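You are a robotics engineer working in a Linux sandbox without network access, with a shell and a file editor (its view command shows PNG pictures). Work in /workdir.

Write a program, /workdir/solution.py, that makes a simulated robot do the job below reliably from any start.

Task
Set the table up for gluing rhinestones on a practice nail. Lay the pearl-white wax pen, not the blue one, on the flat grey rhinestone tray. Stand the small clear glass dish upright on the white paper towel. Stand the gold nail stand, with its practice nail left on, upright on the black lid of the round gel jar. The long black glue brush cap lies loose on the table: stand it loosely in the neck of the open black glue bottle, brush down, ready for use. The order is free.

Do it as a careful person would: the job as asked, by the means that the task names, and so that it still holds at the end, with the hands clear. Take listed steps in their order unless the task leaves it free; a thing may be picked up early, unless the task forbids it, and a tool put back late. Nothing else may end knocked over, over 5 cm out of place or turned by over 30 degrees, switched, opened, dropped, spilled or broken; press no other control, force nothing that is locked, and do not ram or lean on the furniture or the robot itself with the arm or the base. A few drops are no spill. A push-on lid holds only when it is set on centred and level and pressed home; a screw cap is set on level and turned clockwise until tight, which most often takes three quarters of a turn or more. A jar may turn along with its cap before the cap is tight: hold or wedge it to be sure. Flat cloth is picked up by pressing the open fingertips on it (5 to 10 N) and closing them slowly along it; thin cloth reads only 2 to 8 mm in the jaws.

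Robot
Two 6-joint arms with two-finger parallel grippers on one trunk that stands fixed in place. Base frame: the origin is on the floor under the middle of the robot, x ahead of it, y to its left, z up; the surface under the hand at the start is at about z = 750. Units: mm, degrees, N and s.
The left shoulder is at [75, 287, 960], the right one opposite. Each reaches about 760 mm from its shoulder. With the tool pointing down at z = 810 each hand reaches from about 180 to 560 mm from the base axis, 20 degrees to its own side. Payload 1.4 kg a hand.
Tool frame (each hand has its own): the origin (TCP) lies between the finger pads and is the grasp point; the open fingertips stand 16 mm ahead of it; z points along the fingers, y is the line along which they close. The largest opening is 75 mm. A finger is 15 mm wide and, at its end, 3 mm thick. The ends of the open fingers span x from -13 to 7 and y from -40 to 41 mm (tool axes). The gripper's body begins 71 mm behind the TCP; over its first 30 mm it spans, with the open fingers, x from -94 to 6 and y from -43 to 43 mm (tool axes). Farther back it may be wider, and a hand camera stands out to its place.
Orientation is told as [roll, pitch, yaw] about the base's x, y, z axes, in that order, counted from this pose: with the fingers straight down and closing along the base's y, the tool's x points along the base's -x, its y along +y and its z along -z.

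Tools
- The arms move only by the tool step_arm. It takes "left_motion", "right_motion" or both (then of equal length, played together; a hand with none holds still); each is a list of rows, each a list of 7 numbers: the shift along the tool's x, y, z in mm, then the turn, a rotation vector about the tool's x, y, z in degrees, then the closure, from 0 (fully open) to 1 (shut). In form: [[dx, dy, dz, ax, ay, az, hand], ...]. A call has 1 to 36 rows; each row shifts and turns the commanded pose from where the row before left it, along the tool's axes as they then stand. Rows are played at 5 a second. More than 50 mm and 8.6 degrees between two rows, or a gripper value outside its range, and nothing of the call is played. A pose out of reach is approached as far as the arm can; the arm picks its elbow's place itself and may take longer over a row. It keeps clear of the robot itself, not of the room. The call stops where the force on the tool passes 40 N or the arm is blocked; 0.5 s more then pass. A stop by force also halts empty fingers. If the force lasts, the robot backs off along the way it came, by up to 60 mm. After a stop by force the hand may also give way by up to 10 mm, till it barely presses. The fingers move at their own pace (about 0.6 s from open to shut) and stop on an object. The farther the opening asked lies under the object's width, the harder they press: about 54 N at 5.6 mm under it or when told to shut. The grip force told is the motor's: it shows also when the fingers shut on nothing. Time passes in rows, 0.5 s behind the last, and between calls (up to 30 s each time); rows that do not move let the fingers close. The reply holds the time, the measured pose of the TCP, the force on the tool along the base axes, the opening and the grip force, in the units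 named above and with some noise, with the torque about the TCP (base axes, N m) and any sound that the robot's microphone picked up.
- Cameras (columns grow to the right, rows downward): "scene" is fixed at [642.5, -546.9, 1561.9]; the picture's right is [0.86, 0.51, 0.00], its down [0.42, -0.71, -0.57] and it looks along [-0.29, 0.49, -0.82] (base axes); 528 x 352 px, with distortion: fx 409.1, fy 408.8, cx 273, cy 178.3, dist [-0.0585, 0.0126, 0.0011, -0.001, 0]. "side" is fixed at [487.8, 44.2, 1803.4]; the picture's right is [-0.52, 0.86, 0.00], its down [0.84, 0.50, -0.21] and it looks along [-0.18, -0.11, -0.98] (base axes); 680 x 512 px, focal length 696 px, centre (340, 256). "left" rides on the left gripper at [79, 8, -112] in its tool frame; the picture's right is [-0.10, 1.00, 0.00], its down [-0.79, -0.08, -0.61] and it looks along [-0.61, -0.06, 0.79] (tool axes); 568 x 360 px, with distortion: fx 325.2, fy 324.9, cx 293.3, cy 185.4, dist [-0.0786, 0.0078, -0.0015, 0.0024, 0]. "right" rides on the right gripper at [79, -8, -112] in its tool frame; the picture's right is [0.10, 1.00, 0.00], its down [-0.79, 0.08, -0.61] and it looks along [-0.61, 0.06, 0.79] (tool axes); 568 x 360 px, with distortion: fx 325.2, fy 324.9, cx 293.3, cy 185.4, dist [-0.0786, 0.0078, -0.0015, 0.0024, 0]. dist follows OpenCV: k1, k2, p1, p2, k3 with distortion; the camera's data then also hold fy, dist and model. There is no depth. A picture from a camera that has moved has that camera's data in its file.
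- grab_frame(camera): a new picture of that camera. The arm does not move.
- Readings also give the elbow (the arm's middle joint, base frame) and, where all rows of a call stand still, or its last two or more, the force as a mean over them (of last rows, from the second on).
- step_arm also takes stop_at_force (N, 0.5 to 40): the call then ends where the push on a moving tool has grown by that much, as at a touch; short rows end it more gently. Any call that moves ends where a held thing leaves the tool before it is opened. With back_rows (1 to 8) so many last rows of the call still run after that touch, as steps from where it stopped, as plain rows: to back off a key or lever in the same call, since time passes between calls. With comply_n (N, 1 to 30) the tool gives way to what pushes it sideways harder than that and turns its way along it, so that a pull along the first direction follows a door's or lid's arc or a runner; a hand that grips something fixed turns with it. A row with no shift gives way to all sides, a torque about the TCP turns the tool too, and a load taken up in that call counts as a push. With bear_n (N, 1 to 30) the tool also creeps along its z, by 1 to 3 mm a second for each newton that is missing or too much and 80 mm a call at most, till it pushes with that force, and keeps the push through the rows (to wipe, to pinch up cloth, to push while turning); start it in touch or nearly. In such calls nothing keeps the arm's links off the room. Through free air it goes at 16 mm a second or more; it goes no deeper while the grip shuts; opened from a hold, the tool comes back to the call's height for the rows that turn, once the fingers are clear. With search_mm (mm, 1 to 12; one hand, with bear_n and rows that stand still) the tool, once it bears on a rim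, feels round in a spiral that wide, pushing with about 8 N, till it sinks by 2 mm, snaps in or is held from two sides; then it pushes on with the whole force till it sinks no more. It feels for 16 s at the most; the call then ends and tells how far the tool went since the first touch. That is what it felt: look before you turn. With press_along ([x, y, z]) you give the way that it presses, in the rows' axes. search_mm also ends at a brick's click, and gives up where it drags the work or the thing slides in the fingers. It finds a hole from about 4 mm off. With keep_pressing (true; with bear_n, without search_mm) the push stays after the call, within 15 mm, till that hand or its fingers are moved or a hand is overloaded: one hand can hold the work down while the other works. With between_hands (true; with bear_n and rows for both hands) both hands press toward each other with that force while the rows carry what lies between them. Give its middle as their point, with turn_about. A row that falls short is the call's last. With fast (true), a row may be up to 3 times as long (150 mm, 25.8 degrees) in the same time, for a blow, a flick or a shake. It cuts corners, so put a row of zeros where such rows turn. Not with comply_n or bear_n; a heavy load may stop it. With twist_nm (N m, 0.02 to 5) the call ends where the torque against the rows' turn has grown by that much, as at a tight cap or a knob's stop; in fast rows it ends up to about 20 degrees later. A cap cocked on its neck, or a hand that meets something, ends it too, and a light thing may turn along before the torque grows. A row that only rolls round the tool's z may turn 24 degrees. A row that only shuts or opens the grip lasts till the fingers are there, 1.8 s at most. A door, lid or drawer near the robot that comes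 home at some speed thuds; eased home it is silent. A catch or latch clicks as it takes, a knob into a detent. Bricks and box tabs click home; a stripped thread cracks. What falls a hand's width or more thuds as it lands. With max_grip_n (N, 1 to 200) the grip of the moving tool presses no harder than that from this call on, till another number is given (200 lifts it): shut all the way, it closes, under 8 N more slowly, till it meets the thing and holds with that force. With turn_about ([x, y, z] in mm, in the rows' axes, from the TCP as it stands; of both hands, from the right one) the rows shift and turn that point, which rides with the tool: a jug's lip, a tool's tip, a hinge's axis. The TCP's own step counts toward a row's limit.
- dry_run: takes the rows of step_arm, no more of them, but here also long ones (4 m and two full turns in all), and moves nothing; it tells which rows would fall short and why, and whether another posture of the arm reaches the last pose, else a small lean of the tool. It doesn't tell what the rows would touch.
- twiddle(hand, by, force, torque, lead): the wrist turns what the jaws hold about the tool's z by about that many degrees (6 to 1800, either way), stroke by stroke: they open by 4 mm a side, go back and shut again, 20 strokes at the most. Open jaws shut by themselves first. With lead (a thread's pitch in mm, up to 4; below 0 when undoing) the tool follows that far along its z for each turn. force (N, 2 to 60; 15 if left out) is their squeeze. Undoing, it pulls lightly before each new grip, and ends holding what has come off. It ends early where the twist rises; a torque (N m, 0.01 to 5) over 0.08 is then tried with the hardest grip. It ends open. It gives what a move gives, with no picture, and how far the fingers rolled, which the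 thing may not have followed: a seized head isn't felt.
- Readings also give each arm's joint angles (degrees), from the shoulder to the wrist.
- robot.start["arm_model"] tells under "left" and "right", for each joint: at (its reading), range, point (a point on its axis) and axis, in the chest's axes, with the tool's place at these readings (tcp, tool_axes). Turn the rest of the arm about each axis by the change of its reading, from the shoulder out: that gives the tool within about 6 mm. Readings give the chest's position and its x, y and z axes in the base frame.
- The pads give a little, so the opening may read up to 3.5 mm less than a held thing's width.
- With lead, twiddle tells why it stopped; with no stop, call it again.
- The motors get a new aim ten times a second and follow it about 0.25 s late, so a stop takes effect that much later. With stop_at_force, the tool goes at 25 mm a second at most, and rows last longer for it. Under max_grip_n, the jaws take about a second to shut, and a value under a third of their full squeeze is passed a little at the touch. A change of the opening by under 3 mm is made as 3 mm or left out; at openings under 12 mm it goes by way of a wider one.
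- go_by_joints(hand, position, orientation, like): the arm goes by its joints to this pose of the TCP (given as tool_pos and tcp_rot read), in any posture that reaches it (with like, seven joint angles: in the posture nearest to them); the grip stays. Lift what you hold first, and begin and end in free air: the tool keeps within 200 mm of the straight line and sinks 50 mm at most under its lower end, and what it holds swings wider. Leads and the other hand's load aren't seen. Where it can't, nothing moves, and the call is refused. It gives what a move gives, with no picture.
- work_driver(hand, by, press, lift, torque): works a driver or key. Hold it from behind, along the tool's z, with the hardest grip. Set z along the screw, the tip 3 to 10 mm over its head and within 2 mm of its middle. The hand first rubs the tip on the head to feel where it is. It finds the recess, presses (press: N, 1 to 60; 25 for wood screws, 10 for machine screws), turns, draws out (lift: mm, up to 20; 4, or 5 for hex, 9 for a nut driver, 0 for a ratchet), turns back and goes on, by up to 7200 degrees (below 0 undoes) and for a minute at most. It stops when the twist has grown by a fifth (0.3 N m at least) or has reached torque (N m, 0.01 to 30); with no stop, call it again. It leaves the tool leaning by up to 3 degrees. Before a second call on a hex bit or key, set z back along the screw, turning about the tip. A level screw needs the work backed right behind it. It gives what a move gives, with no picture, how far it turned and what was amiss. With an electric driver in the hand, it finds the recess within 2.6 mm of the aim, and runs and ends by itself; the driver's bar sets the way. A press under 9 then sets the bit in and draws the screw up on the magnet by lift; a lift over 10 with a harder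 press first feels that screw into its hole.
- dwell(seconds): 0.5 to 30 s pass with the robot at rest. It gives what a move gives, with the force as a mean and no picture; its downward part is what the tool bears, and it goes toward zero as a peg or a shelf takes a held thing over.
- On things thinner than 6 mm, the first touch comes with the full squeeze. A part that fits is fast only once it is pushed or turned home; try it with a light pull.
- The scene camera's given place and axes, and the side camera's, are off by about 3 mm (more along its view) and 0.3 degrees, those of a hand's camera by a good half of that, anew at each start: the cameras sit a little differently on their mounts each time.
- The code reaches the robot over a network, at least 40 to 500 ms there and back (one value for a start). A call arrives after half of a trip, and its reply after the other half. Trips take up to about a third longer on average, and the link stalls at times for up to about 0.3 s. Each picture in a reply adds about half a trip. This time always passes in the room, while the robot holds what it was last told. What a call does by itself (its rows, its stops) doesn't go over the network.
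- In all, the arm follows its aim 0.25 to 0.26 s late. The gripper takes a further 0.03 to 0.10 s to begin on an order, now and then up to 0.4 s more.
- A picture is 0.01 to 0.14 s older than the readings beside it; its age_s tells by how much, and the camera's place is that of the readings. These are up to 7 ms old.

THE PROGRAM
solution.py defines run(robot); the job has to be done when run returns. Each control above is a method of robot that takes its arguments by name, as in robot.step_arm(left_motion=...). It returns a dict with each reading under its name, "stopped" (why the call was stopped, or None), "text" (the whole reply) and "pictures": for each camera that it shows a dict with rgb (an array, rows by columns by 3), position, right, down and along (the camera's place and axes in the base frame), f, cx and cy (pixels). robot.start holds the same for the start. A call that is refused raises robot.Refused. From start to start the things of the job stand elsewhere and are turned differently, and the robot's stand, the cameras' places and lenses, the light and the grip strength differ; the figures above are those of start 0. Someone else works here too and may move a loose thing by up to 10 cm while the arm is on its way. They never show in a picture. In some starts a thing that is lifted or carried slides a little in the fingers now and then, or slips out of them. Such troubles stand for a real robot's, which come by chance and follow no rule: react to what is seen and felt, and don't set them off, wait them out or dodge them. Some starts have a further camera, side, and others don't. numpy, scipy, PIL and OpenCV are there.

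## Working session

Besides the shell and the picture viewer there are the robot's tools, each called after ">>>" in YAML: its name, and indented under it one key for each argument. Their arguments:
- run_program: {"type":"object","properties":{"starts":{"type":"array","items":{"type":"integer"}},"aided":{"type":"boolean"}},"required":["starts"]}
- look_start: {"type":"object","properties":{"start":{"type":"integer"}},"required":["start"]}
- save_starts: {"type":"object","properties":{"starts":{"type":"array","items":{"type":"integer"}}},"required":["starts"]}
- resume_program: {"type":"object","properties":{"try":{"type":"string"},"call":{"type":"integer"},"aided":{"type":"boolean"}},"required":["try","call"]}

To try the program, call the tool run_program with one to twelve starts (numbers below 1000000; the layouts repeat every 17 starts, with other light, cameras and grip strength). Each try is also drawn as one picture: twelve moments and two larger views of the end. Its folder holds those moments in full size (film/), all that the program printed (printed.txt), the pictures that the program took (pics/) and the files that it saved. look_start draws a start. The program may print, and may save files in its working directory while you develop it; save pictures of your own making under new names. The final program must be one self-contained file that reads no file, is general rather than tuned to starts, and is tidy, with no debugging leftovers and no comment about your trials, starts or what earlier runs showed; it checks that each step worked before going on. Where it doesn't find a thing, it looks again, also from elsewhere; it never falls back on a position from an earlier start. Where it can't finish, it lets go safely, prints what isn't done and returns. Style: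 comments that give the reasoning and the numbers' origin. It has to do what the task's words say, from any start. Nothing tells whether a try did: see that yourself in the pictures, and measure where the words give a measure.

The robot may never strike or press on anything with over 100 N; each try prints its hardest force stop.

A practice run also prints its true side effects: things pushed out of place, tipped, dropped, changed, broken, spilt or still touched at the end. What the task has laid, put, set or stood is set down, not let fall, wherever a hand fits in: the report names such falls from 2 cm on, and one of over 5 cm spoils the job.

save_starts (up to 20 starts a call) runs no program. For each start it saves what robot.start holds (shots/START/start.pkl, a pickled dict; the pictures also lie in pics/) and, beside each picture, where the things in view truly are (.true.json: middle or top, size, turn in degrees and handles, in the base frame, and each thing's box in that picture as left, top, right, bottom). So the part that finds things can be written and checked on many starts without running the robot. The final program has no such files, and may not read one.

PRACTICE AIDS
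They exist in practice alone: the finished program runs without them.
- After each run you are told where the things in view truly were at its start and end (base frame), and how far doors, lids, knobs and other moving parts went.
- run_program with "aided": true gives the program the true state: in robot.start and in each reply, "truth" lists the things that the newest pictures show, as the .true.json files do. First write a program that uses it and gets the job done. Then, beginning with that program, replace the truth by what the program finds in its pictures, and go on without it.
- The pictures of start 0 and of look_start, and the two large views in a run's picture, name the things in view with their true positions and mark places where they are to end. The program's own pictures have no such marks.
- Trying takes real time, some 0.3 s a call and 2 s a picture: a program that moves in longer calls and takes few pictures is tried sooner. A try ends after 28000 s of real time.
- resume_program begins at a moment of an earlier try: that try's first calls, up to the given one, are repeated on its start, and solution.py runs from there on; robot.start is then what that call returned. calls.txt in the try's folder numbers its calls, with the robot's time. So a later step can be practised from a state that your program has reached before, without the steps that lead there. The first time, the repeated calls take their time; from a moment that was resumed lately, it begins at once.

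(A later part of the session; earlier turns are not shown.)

View /workdir/v/a.png

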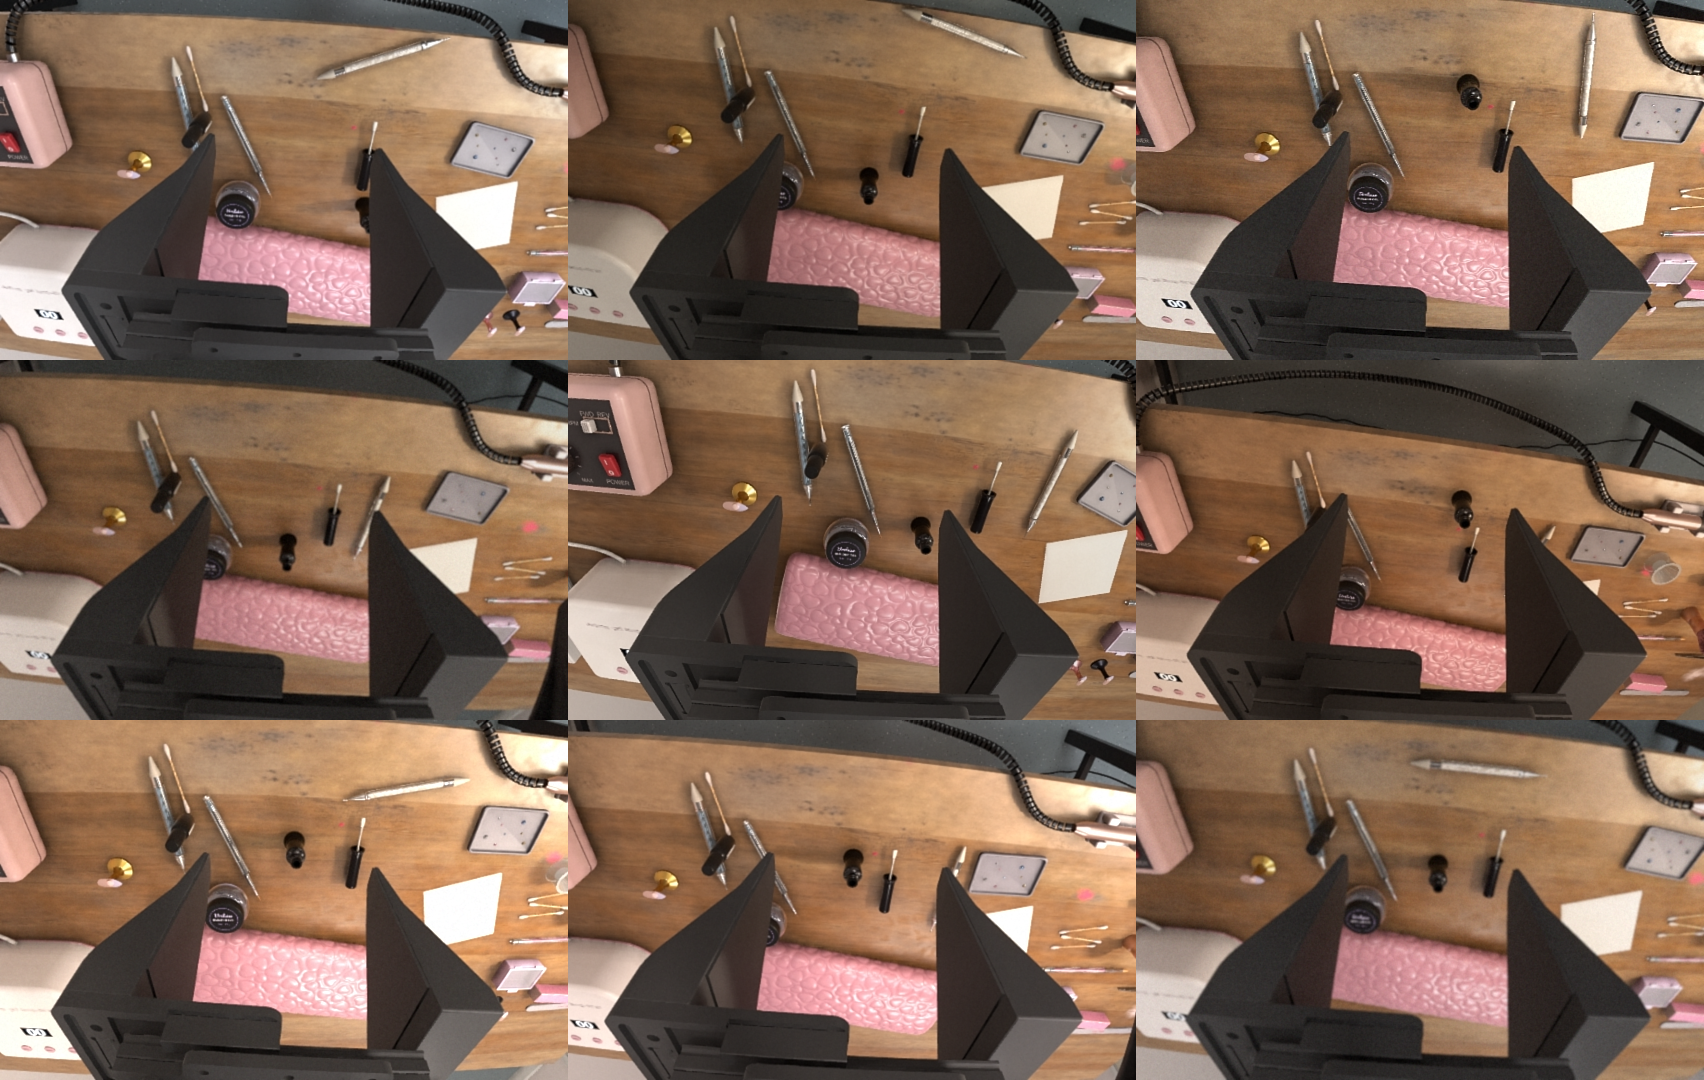

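View /workdir/v/b.png

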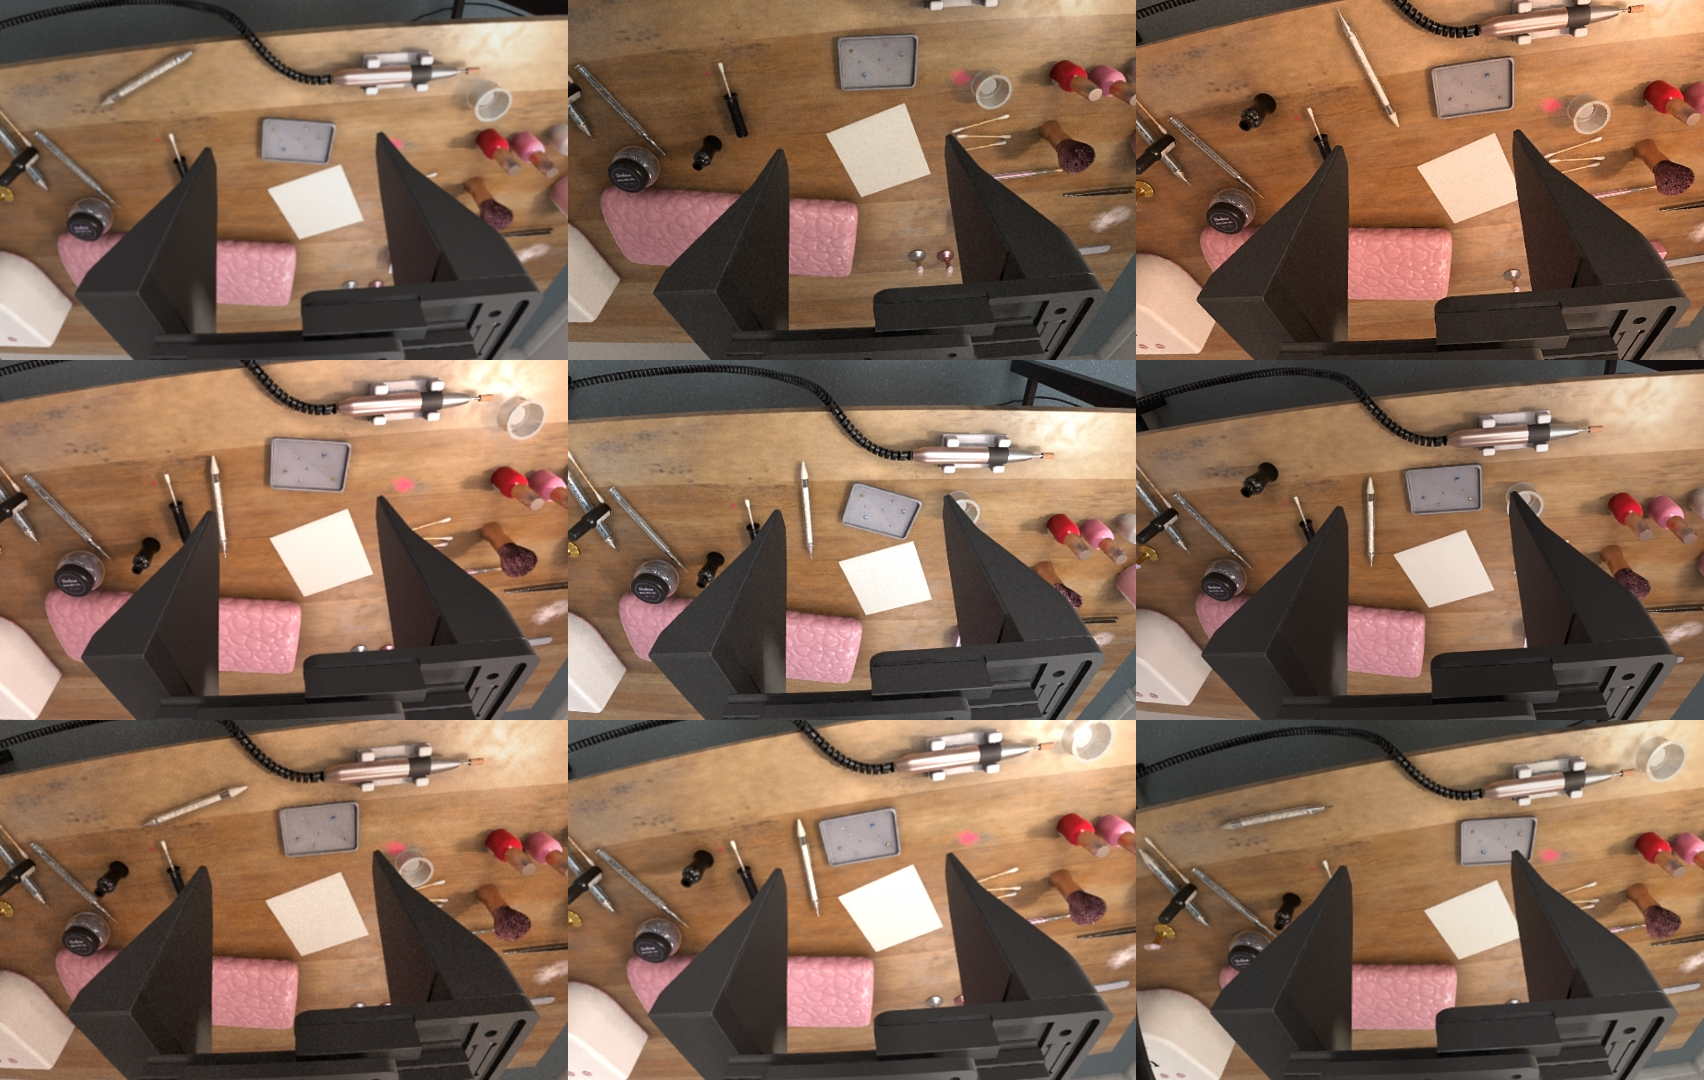

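View /workdir/v/c.png

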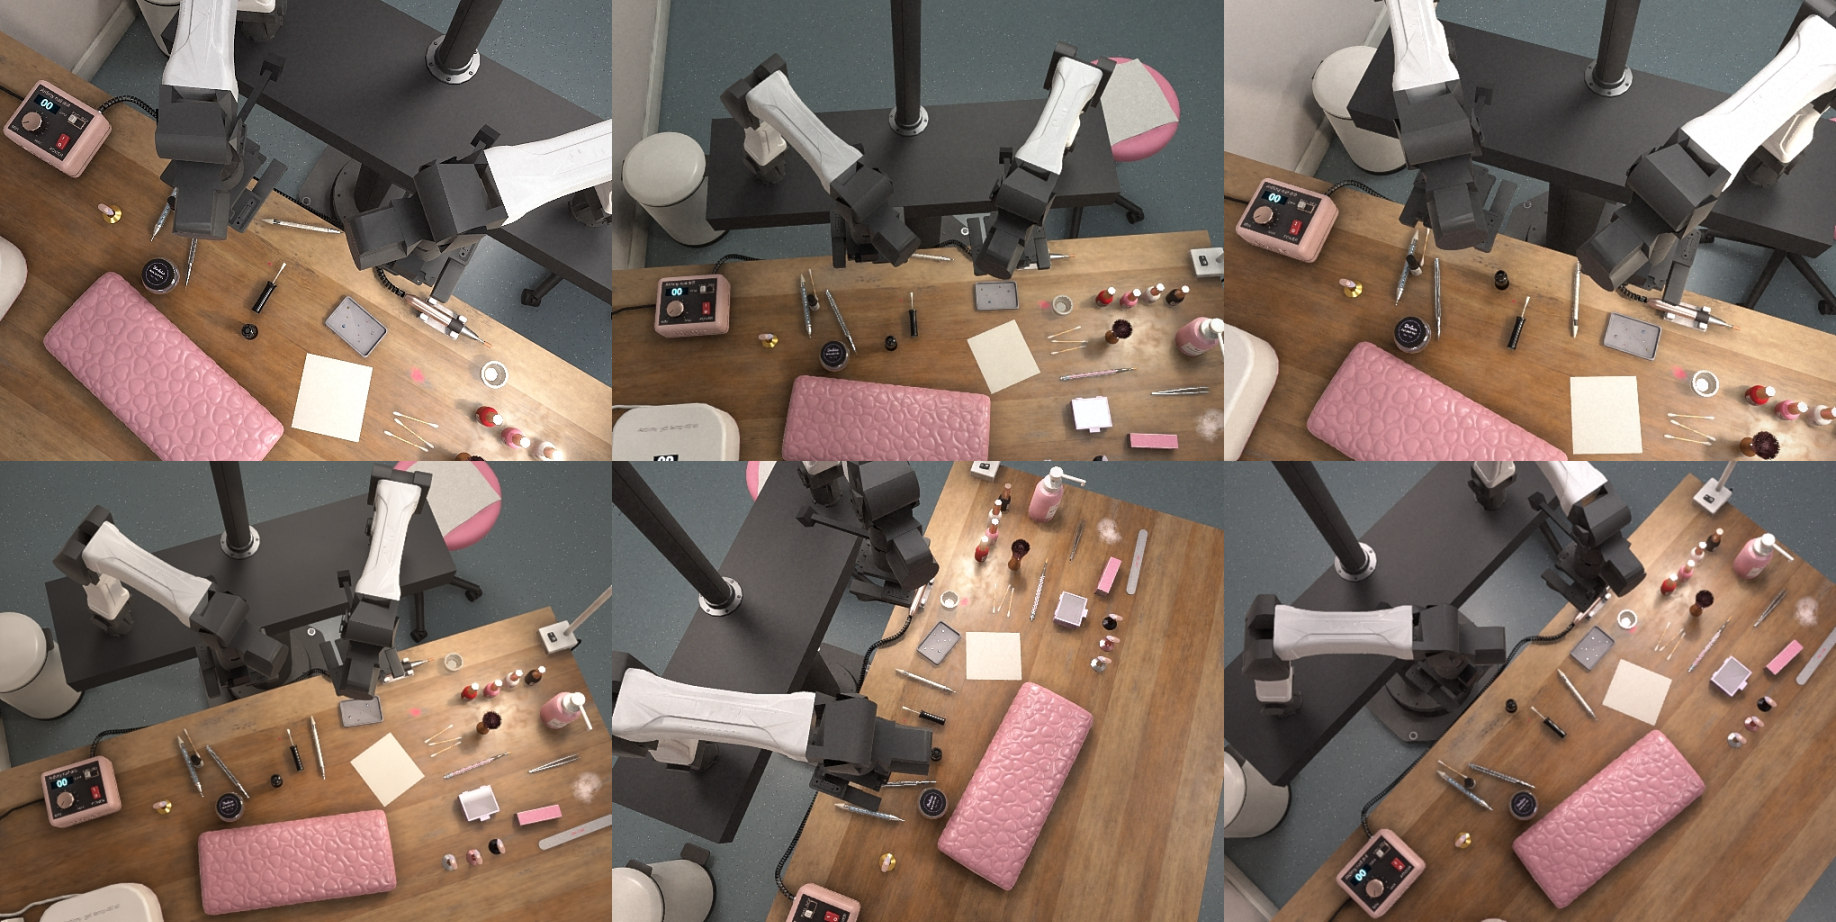

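```bash
cd /workdir; cat > solution.py <<'E'
import numpy as np, pickle, time
from scipy.spatial.transform import Rotation as Rot
def run(robot):
    print([a for a in dir(robot) if not a.startswith('_')])
    print(robot.start.keys())
    t=time.time()
    r=robot.step_arm(right_motion=[[0,0,20,0,0,0,0]]*4)
    print(time.time()-t, r['text'], list(r['pictures']), r.keys())
    print(r.get('truth'))
    t=time.time()
    r=robot.dwell(seconds=1)
    print(time.time()-t, r['text'], list(r['pictures']))
    r=robot.step_arm(right_motion=[[0,0,0,0,0,0,0]]*2)
    print(time.time()-t, r['text'], list(r['pictures']))
    r=robot.step_arm(right_motion=[[0,0,0,0,0,0,0.5]]*2)
    print(time.time()-t, r['text'], list(r['pictures']))
    t=time.time()
    r=robot.grab_frame(camera='right')
    print(time.time()-t, r['text'], list(r['pictures']), r.keys())
    r=robot.dry_run(right_motion=[[0,0,0,0,70,0,0.5]])
    print(r)
    r=robot.dry_run(right_motion=[[0,0,0,0,-70,0,0.5]])
    print(r)
    r=robot.dry_run(right_motion=[[-600,0,0,0,0,0,0.5]])
    print(r)
    r=robot.step_arm(right_motion=[[0,0,0,0,0,0,1]]*4,left_motion=[[-20,0,20,0,0,0,0]]*4)
    print(r['text'], list(r['pictures']))
    r=robot.go_by_joints(hand='right',position=[400,-200,880],orientation=[0,0,0])
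    print(r['text'], list(r['pictures']))
    r=robot.grab_frame(camera='right')
    r=robot.grab_frame(camera='scene')
E
```

```text
(no output)
```

>>> run_program:
  starts: [0]
  aided: true

```text
start 0: the program ran to its end; ended at 9 s after 12 calls; force stops 0; side effects: none; picture: runs/002_start0/film.png
truly, at the start (base frame, mm): pearl wax pen middle [299.0, -76.0, 755.0], turned -68.0 degrees; rhinestone tray middle [399.0, 86.0, 754.0], turned -100.0 degrees; dappen dish middle [353.0, 312.0, 764.0], turned -31.0 degrees; paper towel middle [519.0, 111.0, 751.0], its own corners [[556.0, 181.0, 750.0], [556.0, 181.0, 751.0], [591.0, 77.0, 751.0], [591.0, 77.0, 750.0]], 53% lying open; gold nail stand middle [450.0, -370.0, 768.0], turned 90.0 degrees; gel jar lid middle [496.0, -234.0, 789.0], turned 90.0 degrees; glue brush cap middle [418.0, -70.0, 759.0], turned 90.0 degrees; nail glue bottle middle [497.0, -60.0, 778.0], turned 126.0 degrees; primer brush cap middle [383.0, -275.0, 787.0], turned 98.0 degrees; nail drill handpiece middle [315.0, 197.0, 766.0], turned 90.0 degrees; primer bottle middle [383.0, -275.0, 774.0], turned 98.0 degrees; handpiece cradle middle [315.0, 200.0, 761.0], turned 90.0 degrees; cotton swab middle [336.0, -279.0, 752.0], turned -168.0 degrees; liner brush middle [424.0, -219.0, 755.0], turned 23.0 degrees; blue wax pen middle [383.0, -294.0, 756.0], turned -173.0 degrees; sanding band middle [315.0, 281.0, 766.0], turned to -0.0 degrees (shut 0.0, open 360.0)
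truly, at the end (base frame, mm): pearl wax pen middle [299.0, -76.0, 755.0], turned -68.0 degrees; rhinestone tray middle [399.0, 86.0, 754.0], turned -100.0 degrees; dappen dish middle [353.0, 312.0, 764.0], turned -31.0 degrees; paper towel middle [519.0, 111.0, 751.0], its own corners [[556.0, 181.0, 750.0], [556.0, 181.0, 751.0], [591.0, 77.0, 751.0], [591.0, 77.0, 750.0]], 53% lying open; gold nail stand middle [450.0, -370.0, 768.0], turned 90.0 degrees; gel jar lid middle [496.0, -234.0, 789.0], turned 90.0 degrees; glue brush cap middle [418.0, -70.0, 759.0], turned 90.0 degrees; nail glue bottle middle [497.0, -60.0, 778.0], turned 126.0 degrees; primer brush cap middle [383.0, -275.0, 787.0], turned 98.0 degrees; liner brush middle [424.0, -219.0, 755.0], turned 23.0 degrees; primer bottle middle [383.0, -275.0, 774.0], turned 98.0 degrees; builder gel jar middle [496.0, -234.0, 770.0], turned 90.0 degrees; blue wax pen middle [383.0, -294.0, 756.0], turned -173.0 degrees; cotton swab middle [336.0, -279.0, 752.0], turned -168.0 degrees; nail drill handpiece middle [315.0, 197.0, 766.0], turned 90.0 degrees; practice nail middle [450.0, -370.0, 786.0], turned 90.0 degrees
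truly, parts that move: sanding band turns from 0 (shut) to 360 (open) degrees: -0 at the start, -0 to -0 on the way, -0 at the end
 'centre': [383.0, -275.0, 774.0], 'size': [20.0, 20.0, 49.0], 'yaw': 98.0, 'tilt': 0, 'foot_top_z': [750.0, 799.0]}, {'name': 'cotton swab', 'centre': [336.0, -279.0, 752.0], 'size': [74.0, 5.0, 5.0], 'yaw': -168.0, 'tilt': 0, 'foot_top_z': [750.0, 755.0]}, {'name': 'liner brush', 'centre': [424.0, -219.0, 755.0], 'size': [154.0, 9.0, 9.0], 'yaw': 23.0, 'tilt': 0, 'foot_top_z': [750.0, 759.0]}, {'name': 'blue wax pen', 'centre': [383.0, -294.0, 756.0], 'size': [145.0, 12.0, 12.0], 'yaw': -173.0, 'tilt': 0, 'foot_top_z': [750.0, 762.0]}, {'name': 'coiled cord', 'centre': [255.0, -189.0, 678.0], 'corners': [[315.0, 128.0, 766.0], [261.0, -469.0, 755.0], [307.0, -490.0, 766.0], [315.0, 128.0, 766.0]], 'top_z': 766.0}, {'name': 'nail drill handpiece', 'centre': [315.0, 197.0, 766.0], 'size': [134.0, 19.0, 19.0], 'yaw': 90.0, 'tilt': 1, 'foot_top_z': [757.0, 776.0]}, {'name': 'builder gel jar', 'centre': [496.0, -234.0, 770.0], 'size': [61.0, 58.0, 40.0], 'yaw': 90.0, 'tilt': 0, 'foot_top_z': [750.0, 790.0]}], 'pictures': {}}
clock: 7.3
left_tool_pos: [335.0, 88.7, 920.9]
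left_tcp_rot: [0.2, -0.3, 0.0]
left_ft_force: [-7.2, 2.9, -1.2]
left_ft_torque: [0.04, 0.05, 0.05]
left_width: 75.0
left_grasp_force: 0.1
left_joint angles: [33.7, 25.3, 0.0, 87.0, 67.6, 90.4, 33.7]
left_elbow: [170.0, 226.0, 1199.1]
right_tool_pos: [298.2, -150.4, 919.5]
right_tcp_rot: [0.9, -0.6, 0.2]
right_ft_force: [-1.1, -0.5, 1.6]
right_ft_torque: [0.02, -0.01, 0.02]
right_width: 0.0
right_grasp_force: 41.4
right_joint angles: [27.7, 11.0, 0.0, 106.3, 61.8, 89.5, 27.6]
right_elbow: [122.1, -267.0, 1219.0]
left joints allow a turn about the tool's z of: [160.0, -80.0]
right joints allow a turn about the tool's z of: [90.0, -150.0]
chest position: [-0.1, -0.1, 960.1]
chest axes: [[1.0, 0.0, 0.0], [0.0, 1.0, 0.0], [0.0, 0.0, 1.0]] []
clock: 8.3
left_tool_pos: [335.1, 88.7, 920.9]
left_tcp_rot: [0.2, -0.3, 0.0]
left_ft_force: [-4.0, 2.9, -0.6]
left_ft_torque: [0.04, -0.02, 0.0]
left_width: 75.0
left_grasp_force: 0.0
left_joint angles: [33.7, 25.3, 0.0, 87.0, 67.6, 90.4, 33.7]
left_elbow: [170.0, 226.0, 1199.1]
right_tool_pos: [400.2, -198.0, 882.9]
right_tcp_rot: [0.5, -1.1, 0.1]
right_ft_force: [-6.4, -1.3, -1.6]
right_ft_torque: [0.07, -0.05, -0.03]
right_width: 0.0
right_grasp_force: 42.0
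right_joint angles: [14.8, 29.3, 0.0, 89.7, 59.8, 89.8, 14.7]
right_elbow: [203.9, -262.0, 1190.0]
chest position: [-0.1, -0.1, 960.1]
chest axes: [[1.0, 0.0, 0.0], [0.0, 1.0, 0.0], [0.0, 0.0, 1.0]] []
```

```bash
cd /workdir; ls -R runs/002_start0; cat runs/002_start0/calls.txt; cut -c1-600 runs/002_start0/printed.txt | grep -v -e elbow -e chest -e torque | head -120
```

```text
runs/002_start0:
calls.txt
film
film.png
pics
printed.txt
solution.py

runs/002_start0/film:
00_0s.png
01_0s.png
02_5s.png
03_5s.png
04_5s.png
05_5s.png
06_9s.png
07_9s.png
08_9s.png
09_9s.png
10_9s.png
11_9s.png

runs/002_start0/pics:
000_left.json
000_left.png
000_right.json
000_right.png
000_scene.json
000_scene.png
000_side.json
000_side.png
006_right.json
006_right.png
012_right.json
012_right.png
013_scene.json
013_scene.png
1 1.4 s step_arm
2 3.0 s dwell
3 4.0 s step_arm
4 5.4 s step_arm
5 5.5 s grab_frame
6 5.7 s dry_run
7 5.8 s dry_run
8 5.9 s dry_run
9 7.3 s step_arm
10 8.3 s go_by_joints
11 8.4 s grab_frame
12 8.6 s grab_frame
['Refused', 'start']
0.8580141067504883 clock: 1.4
left_tool_pos: [258.9, 89.2, 998.3]
left_tcp_rot: [0.1, -0.3, 0.0]
left_ft_force: [0.6, -1.2, -0.6]
left_width: 75.0
left_grasp_force: 0.1
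left_joint angles: [41.1, 10.7, 0.0, 88.6, 80.5, 90.3, 41.1]
right_tool_pos: [299.5, -149.9, 920.4]
right_tcp_rot: [1.0, -0.8, 0.1]
right_ft_force: [0.6, -0.8, 2.8]
right_width: 75.0
right_grasp_force: 0.0
right_joint angles: [27.7, 11.0, 0.0, 106.0, 61.8, 89.5, 27.6]
right joints allow a turn about the tool's z of: [90.0, -150.0]
[{'name': 'pearl wax pen', 'centre': [299.0, -76.0, 755.0], 'size': [145.0, 10.0, 10.0], 'yaw': -68.0, 'tilt': 0, 'foot_top_z': [750.0, 760.0]}, {'name': 'rhinestone tray', 'centre': [399.0, 86.0, 754.0], 'size': [90.0, 62.0, 8.0], 'yaw': -100.0, 'tilt': 0, 'foot_top_z': [750.0, 758.0]}, {'name': 'dappen dish', 'centre': [353.0, 312.0, 764.0], 'size': [43.0, 41.0, 28.0], 'yaw': -31.0, 'tilt': 0, 'foot_top_z': [750.0, 778.0]}, {'name': 'paper towel', 'centre': [519.0, 111.0, 751.0], 'corners': [[442.0, 143.0, 750.0], [478.0, 38.0, 750.0], [591.0, 77.0, 750.0], [556.0, 181.0, 750.0]], 'top_z': 7
0.8594465255737305 clock: 3.0
left_tool_pos: [258.9, 89.2, 998.3]
left_tcp_rot: [0.1, -0.3, 0.0]
left_ft_force: [0.6, -0.3, -0.4]
left_mean force: [0.44, -0.14, -0.03]
left_width: 75.0
left_grasp_force: 0.1
left_joint angles: [41.1, 10.7, 0.0, 88.6, 80.5, 90.3, 41.1]
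right_tool_pos: [299.2, -150.0, 920.2]
right_tcp_rot: [1.0, -0.8, 0.1]
right_ft_force: [1.0, -1.5, 1.5]
right_mean force: [0.34, -0.77, 1.42]
right_width: 75.0
right_grasp_force: 0.0
right_joint angles: [27.7, 11.0, 0.0, 106.1, 61.8, 89.5, 27.6]
1.4231572151184082 clock: 4.0
left_tool_pos: [258.9, 89.2, 998.3]
left_tcp_rot: [0.1, -0.3, 0.0]
left_ft_force: [1.6, -0.1, -0.5]
left_mean force: [0.22, -0.06, 0.05]
left_width: 75.0
left_grasp_force: 0.1
left_joint angles: [41.1, 10.7, 0.0, 88.6, 80.5, 90.3, 41.1]
right_tool_pos: [299.2, -150.0, 920.1]
right_tcp_rot: [1.0, -0.8, 0.1]
right_ft_force: [0.7, -1.2, 1.6]
right_mean force: [0.24, -0.68, 1.5]
right_width: 75.0
right_grasp_force: 0.0
right_joint angles: [27.7, 11.0, 0.0, 106.1, 61.8, 89.5, 27.6]
right joints allow a turn about the tool's z of: [90.0, -150.0]
2.1802780628204346 clock: 5.4
left_tool_pos: [258.9, 89.2, 998.3]
left_tcp_rot: [0.1, -0.3, 0.0]
left_ft_force: [0.8, 0.4, 0.2]
left_mean force: [0.17, -0.29, 0.06]
left_width: 75.0
left_grasp_force: 0.1
left_joint angles: [41.1, 10.7, 0.0, 88.6, 80.5, 90.3, 41.1]
right_tool_pos: [298.4, -150.4, 919.6]
right_tcp_rot: [0.9, -0.6, 0.1]
right_ft_force: [-0.2, -0.3, 0.6]
right_mean force: [0.19, -0.73, 0.95]
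right_width: 38.0
right_grasp_force: 0.0
right_joint angles: [27.7, 11.0, 0.0, 106.3, 61.8, 89.5, 27.6]
right joints allow a turn about the tool's z of: [90.0, -150.0]
0.6736106872558594 taken ['right'] dict_keys(['stopped', 'text', 'taken', 'truth', 'pictures'])
{'stopped': None, 'text': 'right hand would fall short: row 1 (row 1: joint 4 at its end (1 is at the shoulder); short by 2.0 mm and 41.0 degrees; no clear posture reaches the last pose from here)', 'right hand would fall short': 'row 1 (row 1: joint 4 at its end (1 is at the shoulder); short by 2.0 mm and 41.0 degrees; no clear posture reaches the last pose from here)', 'truth': [{'name': 'pearl wax pen', 'centre': [299.0, -76.0, 755.0], 'size': [145.0, 10.0, 10.0], 'yaw': -68.0, 'tilt': 0, 'foot_top_z': [750.0, 760.0]}, {'name': 'rhinestone tray', 'centre': [399.0, 86.0, 754.0], 'size': [90.
{'stopped': None, 'text': 'every row is in reach', 'every row is in reach': '', 'truth': [{'name': 'pearl wax pen', 'centre': [299.0, -76.0, 755.0], 'size': [145.0, 10.0, 10.0], 'yaw': -68.0, 'tilt': 0, 'foot_top_z': [750.0, 760.0]}, {'name': 'rhinestone tray', 'centre': [399.0, 86.0, 754.0], 'size': [90.0, 62.0, 8.0], 'yaw': -100.0, 'tilt': 0, 'foot_top_z': [750.0, 758.0]}, {'name': 'dappen dish', 'centre': [353.0, 312.0, 764.0], 'size': [43.0, 41.0, 28.0], 'yaw': -31.0, 'tilt': 0, 'foot_top_z': [750.0, 778.0]}, {'name': 'paper towel', 'centre': [519.0, 111.0, 751.0], 'corners': [[442.0, 143.
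{'stopped': None, 'text': 'right hand would fall short: row 1 (row 1: joint 4 at its end (1 is at the shoulder); short by 415.0 mm and 0.0 degrees; no clear posture reaches the last pose from here)', 'right hand would fall short': 'row 1 (row 1: joint 4 at its end (1 is at the shoulder); short by 415.0 mm and 0.0 degrees; no clear posture reaches the last pose from here)', 'truth': [{'name': 'pearl wax pen', 'centre': [299.0, -76.0, 755.0], 'size': [145.0, 10.0, 10.0], 'yaw': -68.0, 'tilt': 0, 'foot_top_z': [750.0, 760.0]}, {'name': 'rhinestone tray', 'centre': [399.0, 86.0, 754.0], 'size': [9
clock: 7.3
left_tool_pos: [335.0, 88.7, 920.9]
left_tcp_rot: [0.2, -0.3, 0.0]
left_ft_force: [-7.2, 2.9, -1.2]
left_width: 75.0
left_grasp_force: 0.1
left_joint angles: [33.7, 25.3, 0.0, 87.0, 67.6, 90.4, 33.7]
right_tool_pos: [298.2, -150.4, 919.5]
right_tcp_rot: [0.9, -0.6, 0.2]
right_ft_force: [-1.1, -0.5, 1.6]
right_width: 0.0
right_grasp_force: 41.4
right_joint angles: [27.7, 11.0, 0.0, 106.3, 61.8, 89.5, 27.6]
left joints allow a turn about the tool's z of: [160.0, -80.0]
right joints allow a turn about the tool's z of: [90.0, -150.0]
clock: 8.3
left_tool_pos: [335.1, 88.7, 920.9]
left_tcp_rot: [0.2, -0.3, 0.0]
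left_ft_force: [-4.0, 2.9, -0.6]
left_width: 75.0
left_grasp_force: 0.0
left_joint angles: [33.7, 25.3, 0.0, 87.0, 67.6, 90.4, 33.7]
right_tool_pos: [400.2, -198.0, 882.9]
right_tcp_rot: [0.5, -1.1, 0.1]
right_ft_force: [-6.4, -1.3, -1.6]
right_width: 0.0
right_grasp_force: 42.0
right_joint angles: [14.8, 29.3, 0.0, 89.7, 59.8, 89.8, 14.7]
```

View /workdir/runs/002_start0/film.png

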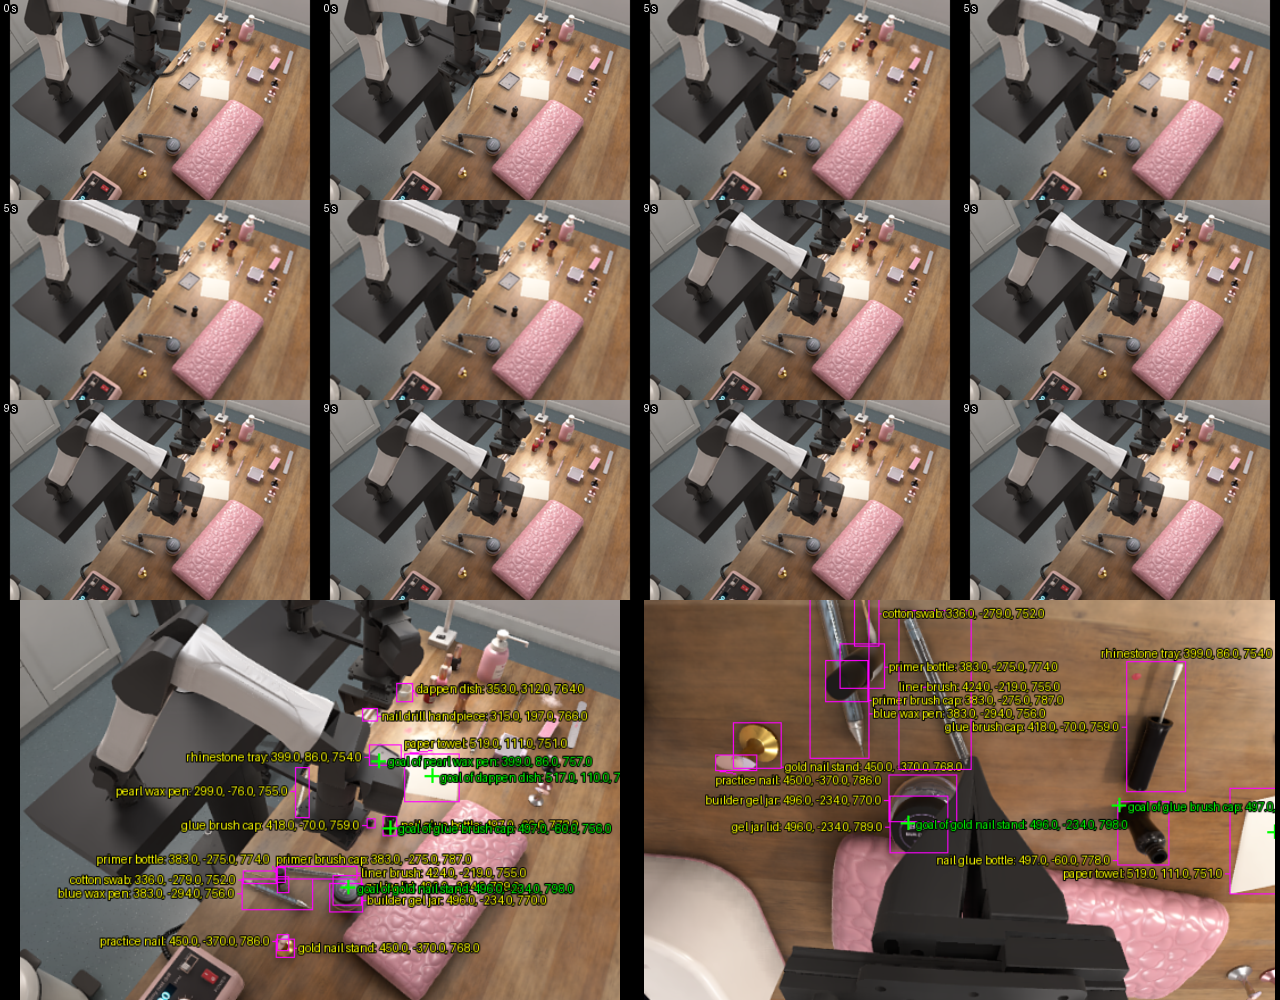

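```bash
cd /workdir; cat > dev/kin.py <<'E'
import numpy as np
from scipy.spatial.transform import Rotation as Rot
DOWN=np.diag([-1.,1,-1])
def rpy(r): return Rot.from_euler('xyz',r,degrees=True).as_matrix()@DOWN
def to_rpy(R): return Rot.from_matrix(R@DOWN).as_euler('xyz',degrees=True)
J=[0,1,3,4,5,6]
class Kin:
    def __init__(s,start,hand):
        m=start['arm_model'][hand]
        s.c=np.array([0,0,960.])
        s.at=np.array(m['at'])[J]; s.pt=np.array(m['point'])[J]+s.c; s.ax=np.array(m['axis'])[J]
        s.ax/=np.linalg.norm(s.ax,axis=1)[:,None]
        s.lim=np.array(m['range'])[J]
        s.p0=np.array(m['tcp'])+s.c; s.R0=Rot.from_matrix(np.array(m['tool_axes']).T).as_matrix()
    def fk(s,q,full=False):
        R=np.eye(3); t=np.zeros(3); P=[];A=[]
        for i in range(6):
            P.append(R@s.pt[i]+t);A.append(R@s.ax[i])
            Ri=Rot.from_rotvec(s.ax[i]*np.radians(q[i]-s.at[i])).as_matrix()
            t=t+R@(s.pt[i]-Ri@s.pt[i]); R=R@Ri
        p=R@s.p0+t; R=R@s.R0
        return (p,R,np.array(P),np.array(A)) if full else (p,R)
    def jac(s,q):
        p,R,P,A=s.fk(q,True)
        return p,R,np.vstack([np.cross(A,p-P).T,A.T])
    def ik(s,p,R,q):
        q=np.array(q,float)
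        for _ in range(60):
            p1,R1,Jm=s.jac(q)
            e=np.r_[p-p1,200*Rot.from_matrix(R@R1.T).as_rotvec()]
            Jm[3:]*=200
            d=np.degrees(np.linalg.solve(Jm.T@Jm+25*np.eye(6),Jm.T@e))
            d*=min(1,20/max(1e-9,abs(d).max()))
            q=np.clip(q+d,s.lim[:,0],s.lim[:,1])
            if abs(d).max()<1e-3: break
        return q,np.linalg.norm(e)
E
python3 -c "
import sys; sys.path.insert(0,'dev')
from kin import *
import pickle
np.set_printoptions(precision=2,suppress=True,linewidth=150)
d=pickle.load(open('shots/0/start.pkl','rb'))
k=Kin(d,'right')
for q in ([27.7, 11.0, 106.3, 61.8, 89.5, 27.6],[14.8, 29.3, 89.7, 59.8, 89.8, 14.7]):
    p,R=k.fk(q); print(p,to_rpy(R))
kl=Kin(d,'left')
p,R=kl.fk([33.7, 25.3, 87.0, 67.6, 90.4, 33.7]); print(p,to_rpy(R))
for s in range(5):
    d=pickle.load(open(f'shots/{s}/start.pkl','rb'))
    for h in ('left','right'):
        k=Kin(d,h); p,R,P,A=k.fk([0,0,90,0,90,0],True); print(s,h,p,to_rpy(R),P.ravel())
        c=d['pictures'][h]; R=rpy(d[h+'_tcp_rot']); print('    cam',R.T@(c['position']-d[h+'_tool_pos']),R.T@c['right'],R.T@c['along'],c['f'],c['cx'],c['cy'],c['dist'])
"
```

```text
[ 298.1  -150.3   919.42] [ 0.86 -0.57  0.1 ]
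[ 400.27 -197.92  882.87] [ 0.5  -1.11  0.1 ]
[335.08  88.58 920.68] [ 0.27 -0.31 -0.  ]
0 left [ 565.35  299.95 1240.08] [ 145.63  -90.   -145.64] [  60.    300.    919.1    80.06  299.98  960.     80.02  299.96 1224.01  324.99  299.97 1284.02  399.02  300.02 1323.54  434.29  299.99 1284.02]
    cam [  79.01    8.5  -112.3 ] [-0.1  1.   0. ] [-0.61 -0.06  0.79] 325.2 293.3 185.4 [-0.08  0.01 -0.    0.    0.  ]
0 right [ 565.3  -299.97 1240.03] [-84.02 -90.    84.02] [  60.   -300.    919.1    79.99 -299.92  960.     79.95 -300.   1223.97  325.01 -299.99 1284.04  399.02 -299.98 1323.54  434.31 -299.97 1284.  ]
    cam [  79.63   -7.19 -111.91] [0.1 1.  0. ] [-0.61  0.06  0.79] 325.2 293.3 185.4 [-0.08  0.01 -0.    0.    0.  ]
1 left [ 565.28  300.02 1240.08] [ 42.94 -90.   -42.94] [  60.    300.    919.1    80.01  300.    960.     79.98  300.01 1223.99  324.97  299.96 1284.04  399.03  299.96 1323.54  434.27  300.02 1284.06]
    cam [  79.15    7.61 -112.17] [-0.1  1.  -0. ] [-0.61 -0.06  0.79] 325.2 293.3 185.4 [-0.08  0.01 -0.    0.    0.  ]
1 right [ 565.23 -299.98 1240.06] [ 144.23  -89.99 -144.23] [  60.   -300.    919.1    80.05 -299.98  960.     80.   -299.94 1224.03  324.97 -300.01 1283.99  398.95 -299.97 1323.56  434.27 -299.97 1284.07]
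    cam [  79.53   -8.26 -112.07] [ 0.1  1.  -0. ] [-0.61  0.06  0.79] 325.2 293.3 185.4 [-0.08  0.01 -0.    0.    0.  ]
2 left [ 565.22  299.98 1239.91] [-29.92 -89.99  29.92] [  60.    300.    919.1    79.96  299.99  960.     79.97  299.96 1224.02  325.01  299.91 1283.95  398.94  300.   1323.44  434.31  300.   1283.97]
    cam [  78.33    7.25 -112.21] [-0.1  1.   0. ] [-0.61 -0.06  0.79] 325.2 293.3 185.4 [-0.08  0.01 -0.    0.    0.  ]
2 right [ 565.25 -299.99 1239.97] [-146.12  -89.99  146.12] [  60.   -300.    919.1    80.03 -299.97  960.     79.98 -299.95 1224.    324.99 -300.02 1283.98  398.97 -300.02 1323.44  434.29 -300.05 1283.92]
    cam [  77.91   -8.6  -111.66] [0.1 1.  0. ] [-0.61  0.06  0.79] 325.2 293.3 185.4 [-0.08  0.01 -0.    0.    0.  ]
3 left [ 565.33  299.94 1240.  ] [-63.39 -89.99  63.39] [  60.    300.    919.1    80.05  299.96  960.     79.97  299.96 1224.02  325.01  299.99 1283.99  399.    299.98 1323.49  434.31  299.97 1284.03]
    cam [  79.75    7.52 -112.1 ] [-0.1   0.99 -0.  ] [-0.61 -0.06  0.79] 325.2 293.3 185.4 [-0.08  0.01 -0.    0.    0.  ]
3 right [ 565.24 -300.05 1240.05] [-124.7   -90.    124.71] [  60.   -300.    919.1    80.05 -299.96  960.     79.94 -299.97 1223.99  324.98 -300.   1284.    398.93 -299.97 1323.48  434.28 -299.97 1284.07]
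    cam [  79.64   -9.01 -112.01] [ 0.1  1.  -0. ] [-0.61  0.06  0.79] 325.2 293.3 185.4 [-0.08  0.01 -0.    0.    0.  ]
4 left [ 565.26  299.98 1239.88] [ 59.4  -89.99 -59.4 ] [  60.    300.    919.1    79.96  299.97  960.     80.    299.94 1224.05  325.05  299.93 1283.95  399.    299.95 1323.39  434.36  299.93 1283.89]
    cam [  79.12    7.35 -112.07] [-0.1  1.  -0. ] [-0.61 -0.06  0.79] 325.2 293.3 185.4 [-0.08  0.01 -0.    0.    0.  ]
4 right [ 565.38 -300.04 1239.97] [-127.34  -90.    127.33] [  60.   -300.    919.1    80.01 -299.93  960.     79.98 -299.96 1223.95  325.02 -300.03 1284.04  399.05 -300.01 1323.52  434.33 -300.04 1284.04]
    cam [  78.22   -7.93 -111.8 ] [0.1 1.  0. ] [-0.61  0.06  0.79] 325.2 293.3 185.4 [-0.08  0.01 -0.    0.    0.  ]
```

```bash
cd /workdir; cat > dev/arm0.py <<'E'
import pickle
LOG=[]
class Arm:
    def __init__(s,robot,hand,st):
        s.robot=robot; s.hand=hand; s.kin=Kin(robot.start,hand); s.st=st; s.grip=0.
        s.cp,s.cR=s.pose()
    def pose(s):
        r=s.st['r']; return np.array(r[s.hand+'_tool_pos']),rpy(r[s.hand+'_tcp_rot'])
    def q(s): return np.array(s.st['r'][s.hand+'_joint angles'])[J]
    def rows(s,p,R,step=30,ang=7):
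        rv=Rot.from_matrix(s.cR.T@R).as_rotvec()
        n=int(max(1,np.ceil(np.linalg.norm(p-s.cp)/step),np.ceil(np.degrees(np.linalg.norm(rv))/ang)))
        out=[];d=(p-s.cp)/n;Rc=s.cR
        for i in range(n):
            out.append([*(Rc.T@d),*np.degrees(rv/n),s.grip]); Rc=Rc@Rot.from_rotvec(rv/n).as_matrix()
        s.cp,s.cR=np.array(p,float),R
        return [[float(x) for x in r] for r in out]
    def play(s,rows,**kw):
        for i in range(0,len(rows),36):
            r=s.robot.step_arm(**{s.hand+'_motion':rows[i:i+36]},**kw); s.st['r']=r
            LOG.append(dict(kind='move',hand=s.hand,cp=s.cp,cR=s.cR,r={k:v for k,v in r.items() if k not in('truth','pictures')}))
            if r['stopped']: print('STOP',r['stopped']); break
        return r
    def go(s,p,R,step=30,**kw):
        return s.play(s.rows(np.array(p,float),R,step)+[[0,0,0,0,0,0,s.grip]],**kw)
    def look(s,cam=None,tag=''):
        cam=cam or s.hand
        g=s.robot.grab_frame(camera=cam)
        LOG.append(dict(kind='pic',hand=s.hand,cam=cam,tag=tag,pic=g['pictures'][cam],truth=g.get('truth'),cp=s.cp,cR=s.cR,r={k:v for k,v in s.st['r'].items() if k not in('truth','pictures')}))
        return g['pictures'][cam]
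def ori(yaw=0,tilt=0,roll=0):
    # tilt>0: fingers point forward (away from camera side)
    return Rot.from_euler('ZYX',[yaw,-tilt,roll],degrees=True).as_matrix()@DOWN
def savelog(robot):
    pickle.dump(dict(start=robot.start,log=LOG),open('log.pkl','wb'))
E
cat > dev/p1.py <<'E'
def run(robot):
    st={'r':robot.start}
    T={t['name']:np.array(t['centre']) for t in robot.start['truth']}
    L,R=Arm(robot,'left',st),Arm(robot,'right',st)
    try:
        L.go([300,330,1000],ori(0))
        def at(a,name,off,o,tag):
            p=T[name]+off
            q,e=a.kin.ik(p,o,a.q())
            if e>1: print('unreach',tag,q,e); return
            up=max(p[2],a.cp[2],880)
            a.go([*a.cp[:2],up],a.cR); a.go([*p[:2],up],o); a.go(p,o); a.look(tag=tag); print(tag,a.pose()[0]-p,a.q())
        at(R,'gold nail stand',[0,0,70],ori(0),'stand')
        at(R,'gold nail stand',[0,0,25],ori(0),'stand')
        at(R,'gold nail stand',[-10,0,40],ori(-40,45),'stand')
        at(R,'gold nail stand',[0,10,40],ori(-80,40),'stand')
        at(R,'gel jar lid',[0,0,50],ori(0),'jar')
        at(R,'glue brush cap',[0,0,100],ori(0),'cap')
        at(R,'glue brush cap',[-10,0,40],ori(0),'cap')
        at(R,'glue brush cap',[0,0,40],ori(80),'cap')
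        at(R,'nail glue bottle',[20,0,60],ori(0),'bottle')
        at(R,'nail glue bottle',[-10,0,60],ori(0,45),'bottle')
        at(R,'nail glue bottle',[0,0,40],ori(0,60),'bottle')
        at(R,'pearl wax pen',[0,0,100],ori(30),'pen')
        at(R,'pearl wax pen',[0,0,40],ori(30),'pen')
        R.go([*R.cp[:2],950],R.cR); R.go([300,-330,1000],ori(0))
        at(L,'rhinestone tray',[0,0,50],ori(0),'tray')
        at(L,'dappen dish',[0,0,100],ori(0),'dish')
        at(L,'dappen dish',[0,0,45],ori(0),'dish')
        at(L,'paper towel',[0,0,100],ori(0),'towel')
        L.look('scene');L.look('side')
    finally: savelog(robot)
E
cat dev/kin.py dev/arm0.py dev/p1.py > solution.py
```

```text
(no output)
```

>>> run_program:
  starts: [6]
  aided: true

```text
start 6: the program ran to its end; ended at 95 s after 69 calls; force stops 0; side effects: none; picture: runs/003_start6/film.png
truly, at the start (base frame, mm): pearl wax pen middle [336.0, 24.0, 755.0], turned 103.0 degrees; rhinestone tray middle [380.0, 170.0, 754.0], turned 90.0 degrees; dappen dish middle [436.0, 280.0, 764.0], turned 129.0 degrees; paper towel middle [519.0, 161.0, 751.0], its own corners [[556.0, 231.0, 750.0], [556.0, 231.0, 751.0], [591.0, 127.0, 751.0], [591.0, 127.0, 750.0]], 53% lying open; gold nail stand middle [450.0, -320.0, 768.0], turned 90.0 degrees; gel jar lid middle [496.0, -184.0, 789.0], turned 90.0 degrees; glue brush cap middle [418.0, -20.0, 759.0], turned 90.0 degrees; nail glue bottle middle [406.0, -98.0, 778.0], turned -29.0 degrees; primer brush cap middle [383.0, -225.0, 787.0], turned 98.0 degrees; nail drill handpiece middle [315.0, 247.0, 766.0], turned 90.0 degrees; handpiece cradle middle [315.0, 250.0, 761.0], turned 90.0 degrees; primer bottle middle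 [383.0, -225.0, 774.0], turned 98.0 degrees; liner brush middle [424.0, -169.0, 755.0], turned 23.0 degrees; cotton swab middle [336.0, -229.0, 752.0], turned -168.0 degrees; blue wax pen middle [383.0, -244.0, 756.0], turned -173.0 degrees; sanding band middle [315.0, 331.0, 766.0], turned to -0.0 degrees (shut 0.0, open 360.0)
truly, at the end (base frame, mm): pearl wax pen middle [336.0, 24.0, 755.0], turned 103.0 degrees; rhinestone tray middle [380.0, 170.0, 754.0], turned 90.0 degrees; dappen dish middle [436.0, 280.0, 764.0], turned 129.0 degrees; paper towel middle [519.0, 161.0, 751.0], its own corners [[556.0, 231.0, 750.0], [556.0, 231.0, 751.0], [591.0, 127.0, 751.0], [591.0, 127.0, 750.0]], 53% lying open; gold nail stand middle [450.0, -320.0, 768.0], turned 90.0 degrees; gel jar lid middle [496.0, -184.0, 789.0], turned 90.0 degrees; glue brush cap middle [418.0, -20.0, 759.0], turned 90.0 degrees; nail glue bottle middle [406.0, -98.0, 778.0], turned -29.0 degrees; cotton swab middle [478.0, 292.0, 752.0], turned 104.0 degrees; cotton swab middle [498.0, 300.0, 752.0], turned 85.0 degrees; cotton swab middle [515.0, 295.0, 752.0], turned 98.0 degrees; cherry brush cap middle [415.0, 385.0, 789.0], turned 76.0 degrees; medium gold rhinestone middle [395.0, 200.0, 755.0], turned -122.0 degrees; cherry polish bottle middle [415.0, 385.0, 774.0], turned 76.0 degrees; small gold rhinestone middle [382.0, 191.0, 755.0], turned 26.0 degrees; nail dust brush middle [495.0, 390.0, 792.0], turned 90.0 degrees
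truly, parts that move: sanding band turns from 0 (shut) to 360 (open) degrees: -0 at the start, -0 to -0 on the way, -0 at the end; drill power switch turns from -13 (shut) to 13 (open) degrees: -13 at the start, -13 to -13 on the way, -13 at the end; direction slider slides from 0 (shut) to 14 (open) mm: 0 at the start, 0 to 0 on the way, 0 at the end
stand [-23.2  37.1   2.1] [ 2.5 35.3 90.5 53.1 90.4  2.5]
stand [-22.8  36.5   3.5] [ 2.5 39.7 93.9 45.4 90.4  2.4]
stand [-24.   37.6   0.5] [ 14.1  16.7 136.8  -4.6 124.7  44.5]
stand [-24.   37.5   1.8] [ 15.9  32.6 105.8  45.6 130.1  97.6]
jar [-23.5  35.8   4.2] [18.5 51.4 61.5 65.7 90.4 19. ]
cap [-25.1  38.3   5.8] [40.2 54.8 50.5 73.5 90.1 40.2]
cap [-23.2  39.5   4. ] [40.9 55.9 62.6 60.2 90.1 41. ]
cap [-22.9  38.8   6.4] [ 46.6  59.   56.1  63.6  90.2 -33. ]
bottle [-24.2  38.2   5.1] [32.1 44.9 73.4 60.8 90.4 31.7]
bottle [-24.   38.    1.7] [ 46.8  16.4 128.1   0.6 121.2  37.3]
bottle [-25.   38.2   1.5] [ 50.3  22.8 139.1 -30.5 131.8  31.3]
pen [-23.7  37.7   3.6] [53.1 51.3 58.3 69.4 90.6 23.3]
pen [-23.1  38.7   3.7] [53.1 55.1 65.1 58.9 90.6 23.3]
tray [ 3.1 -0.6  4.2] [19.7 34.6 99.7 45.1 90.3 19.6]
dish [ 1.9 -0.1  5.1] [ 2.9 36.  82.3 60.9 90.5  3.1]
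dish [ 3.1 -0.7  5.5] [ 3.  40.5 87.9 50.9 90.5  3.1]
unreach towel [15.45103989 72.00759095 20.33108947 87.38811805 89.99688237 15.46460408] 22.160050742407503
```

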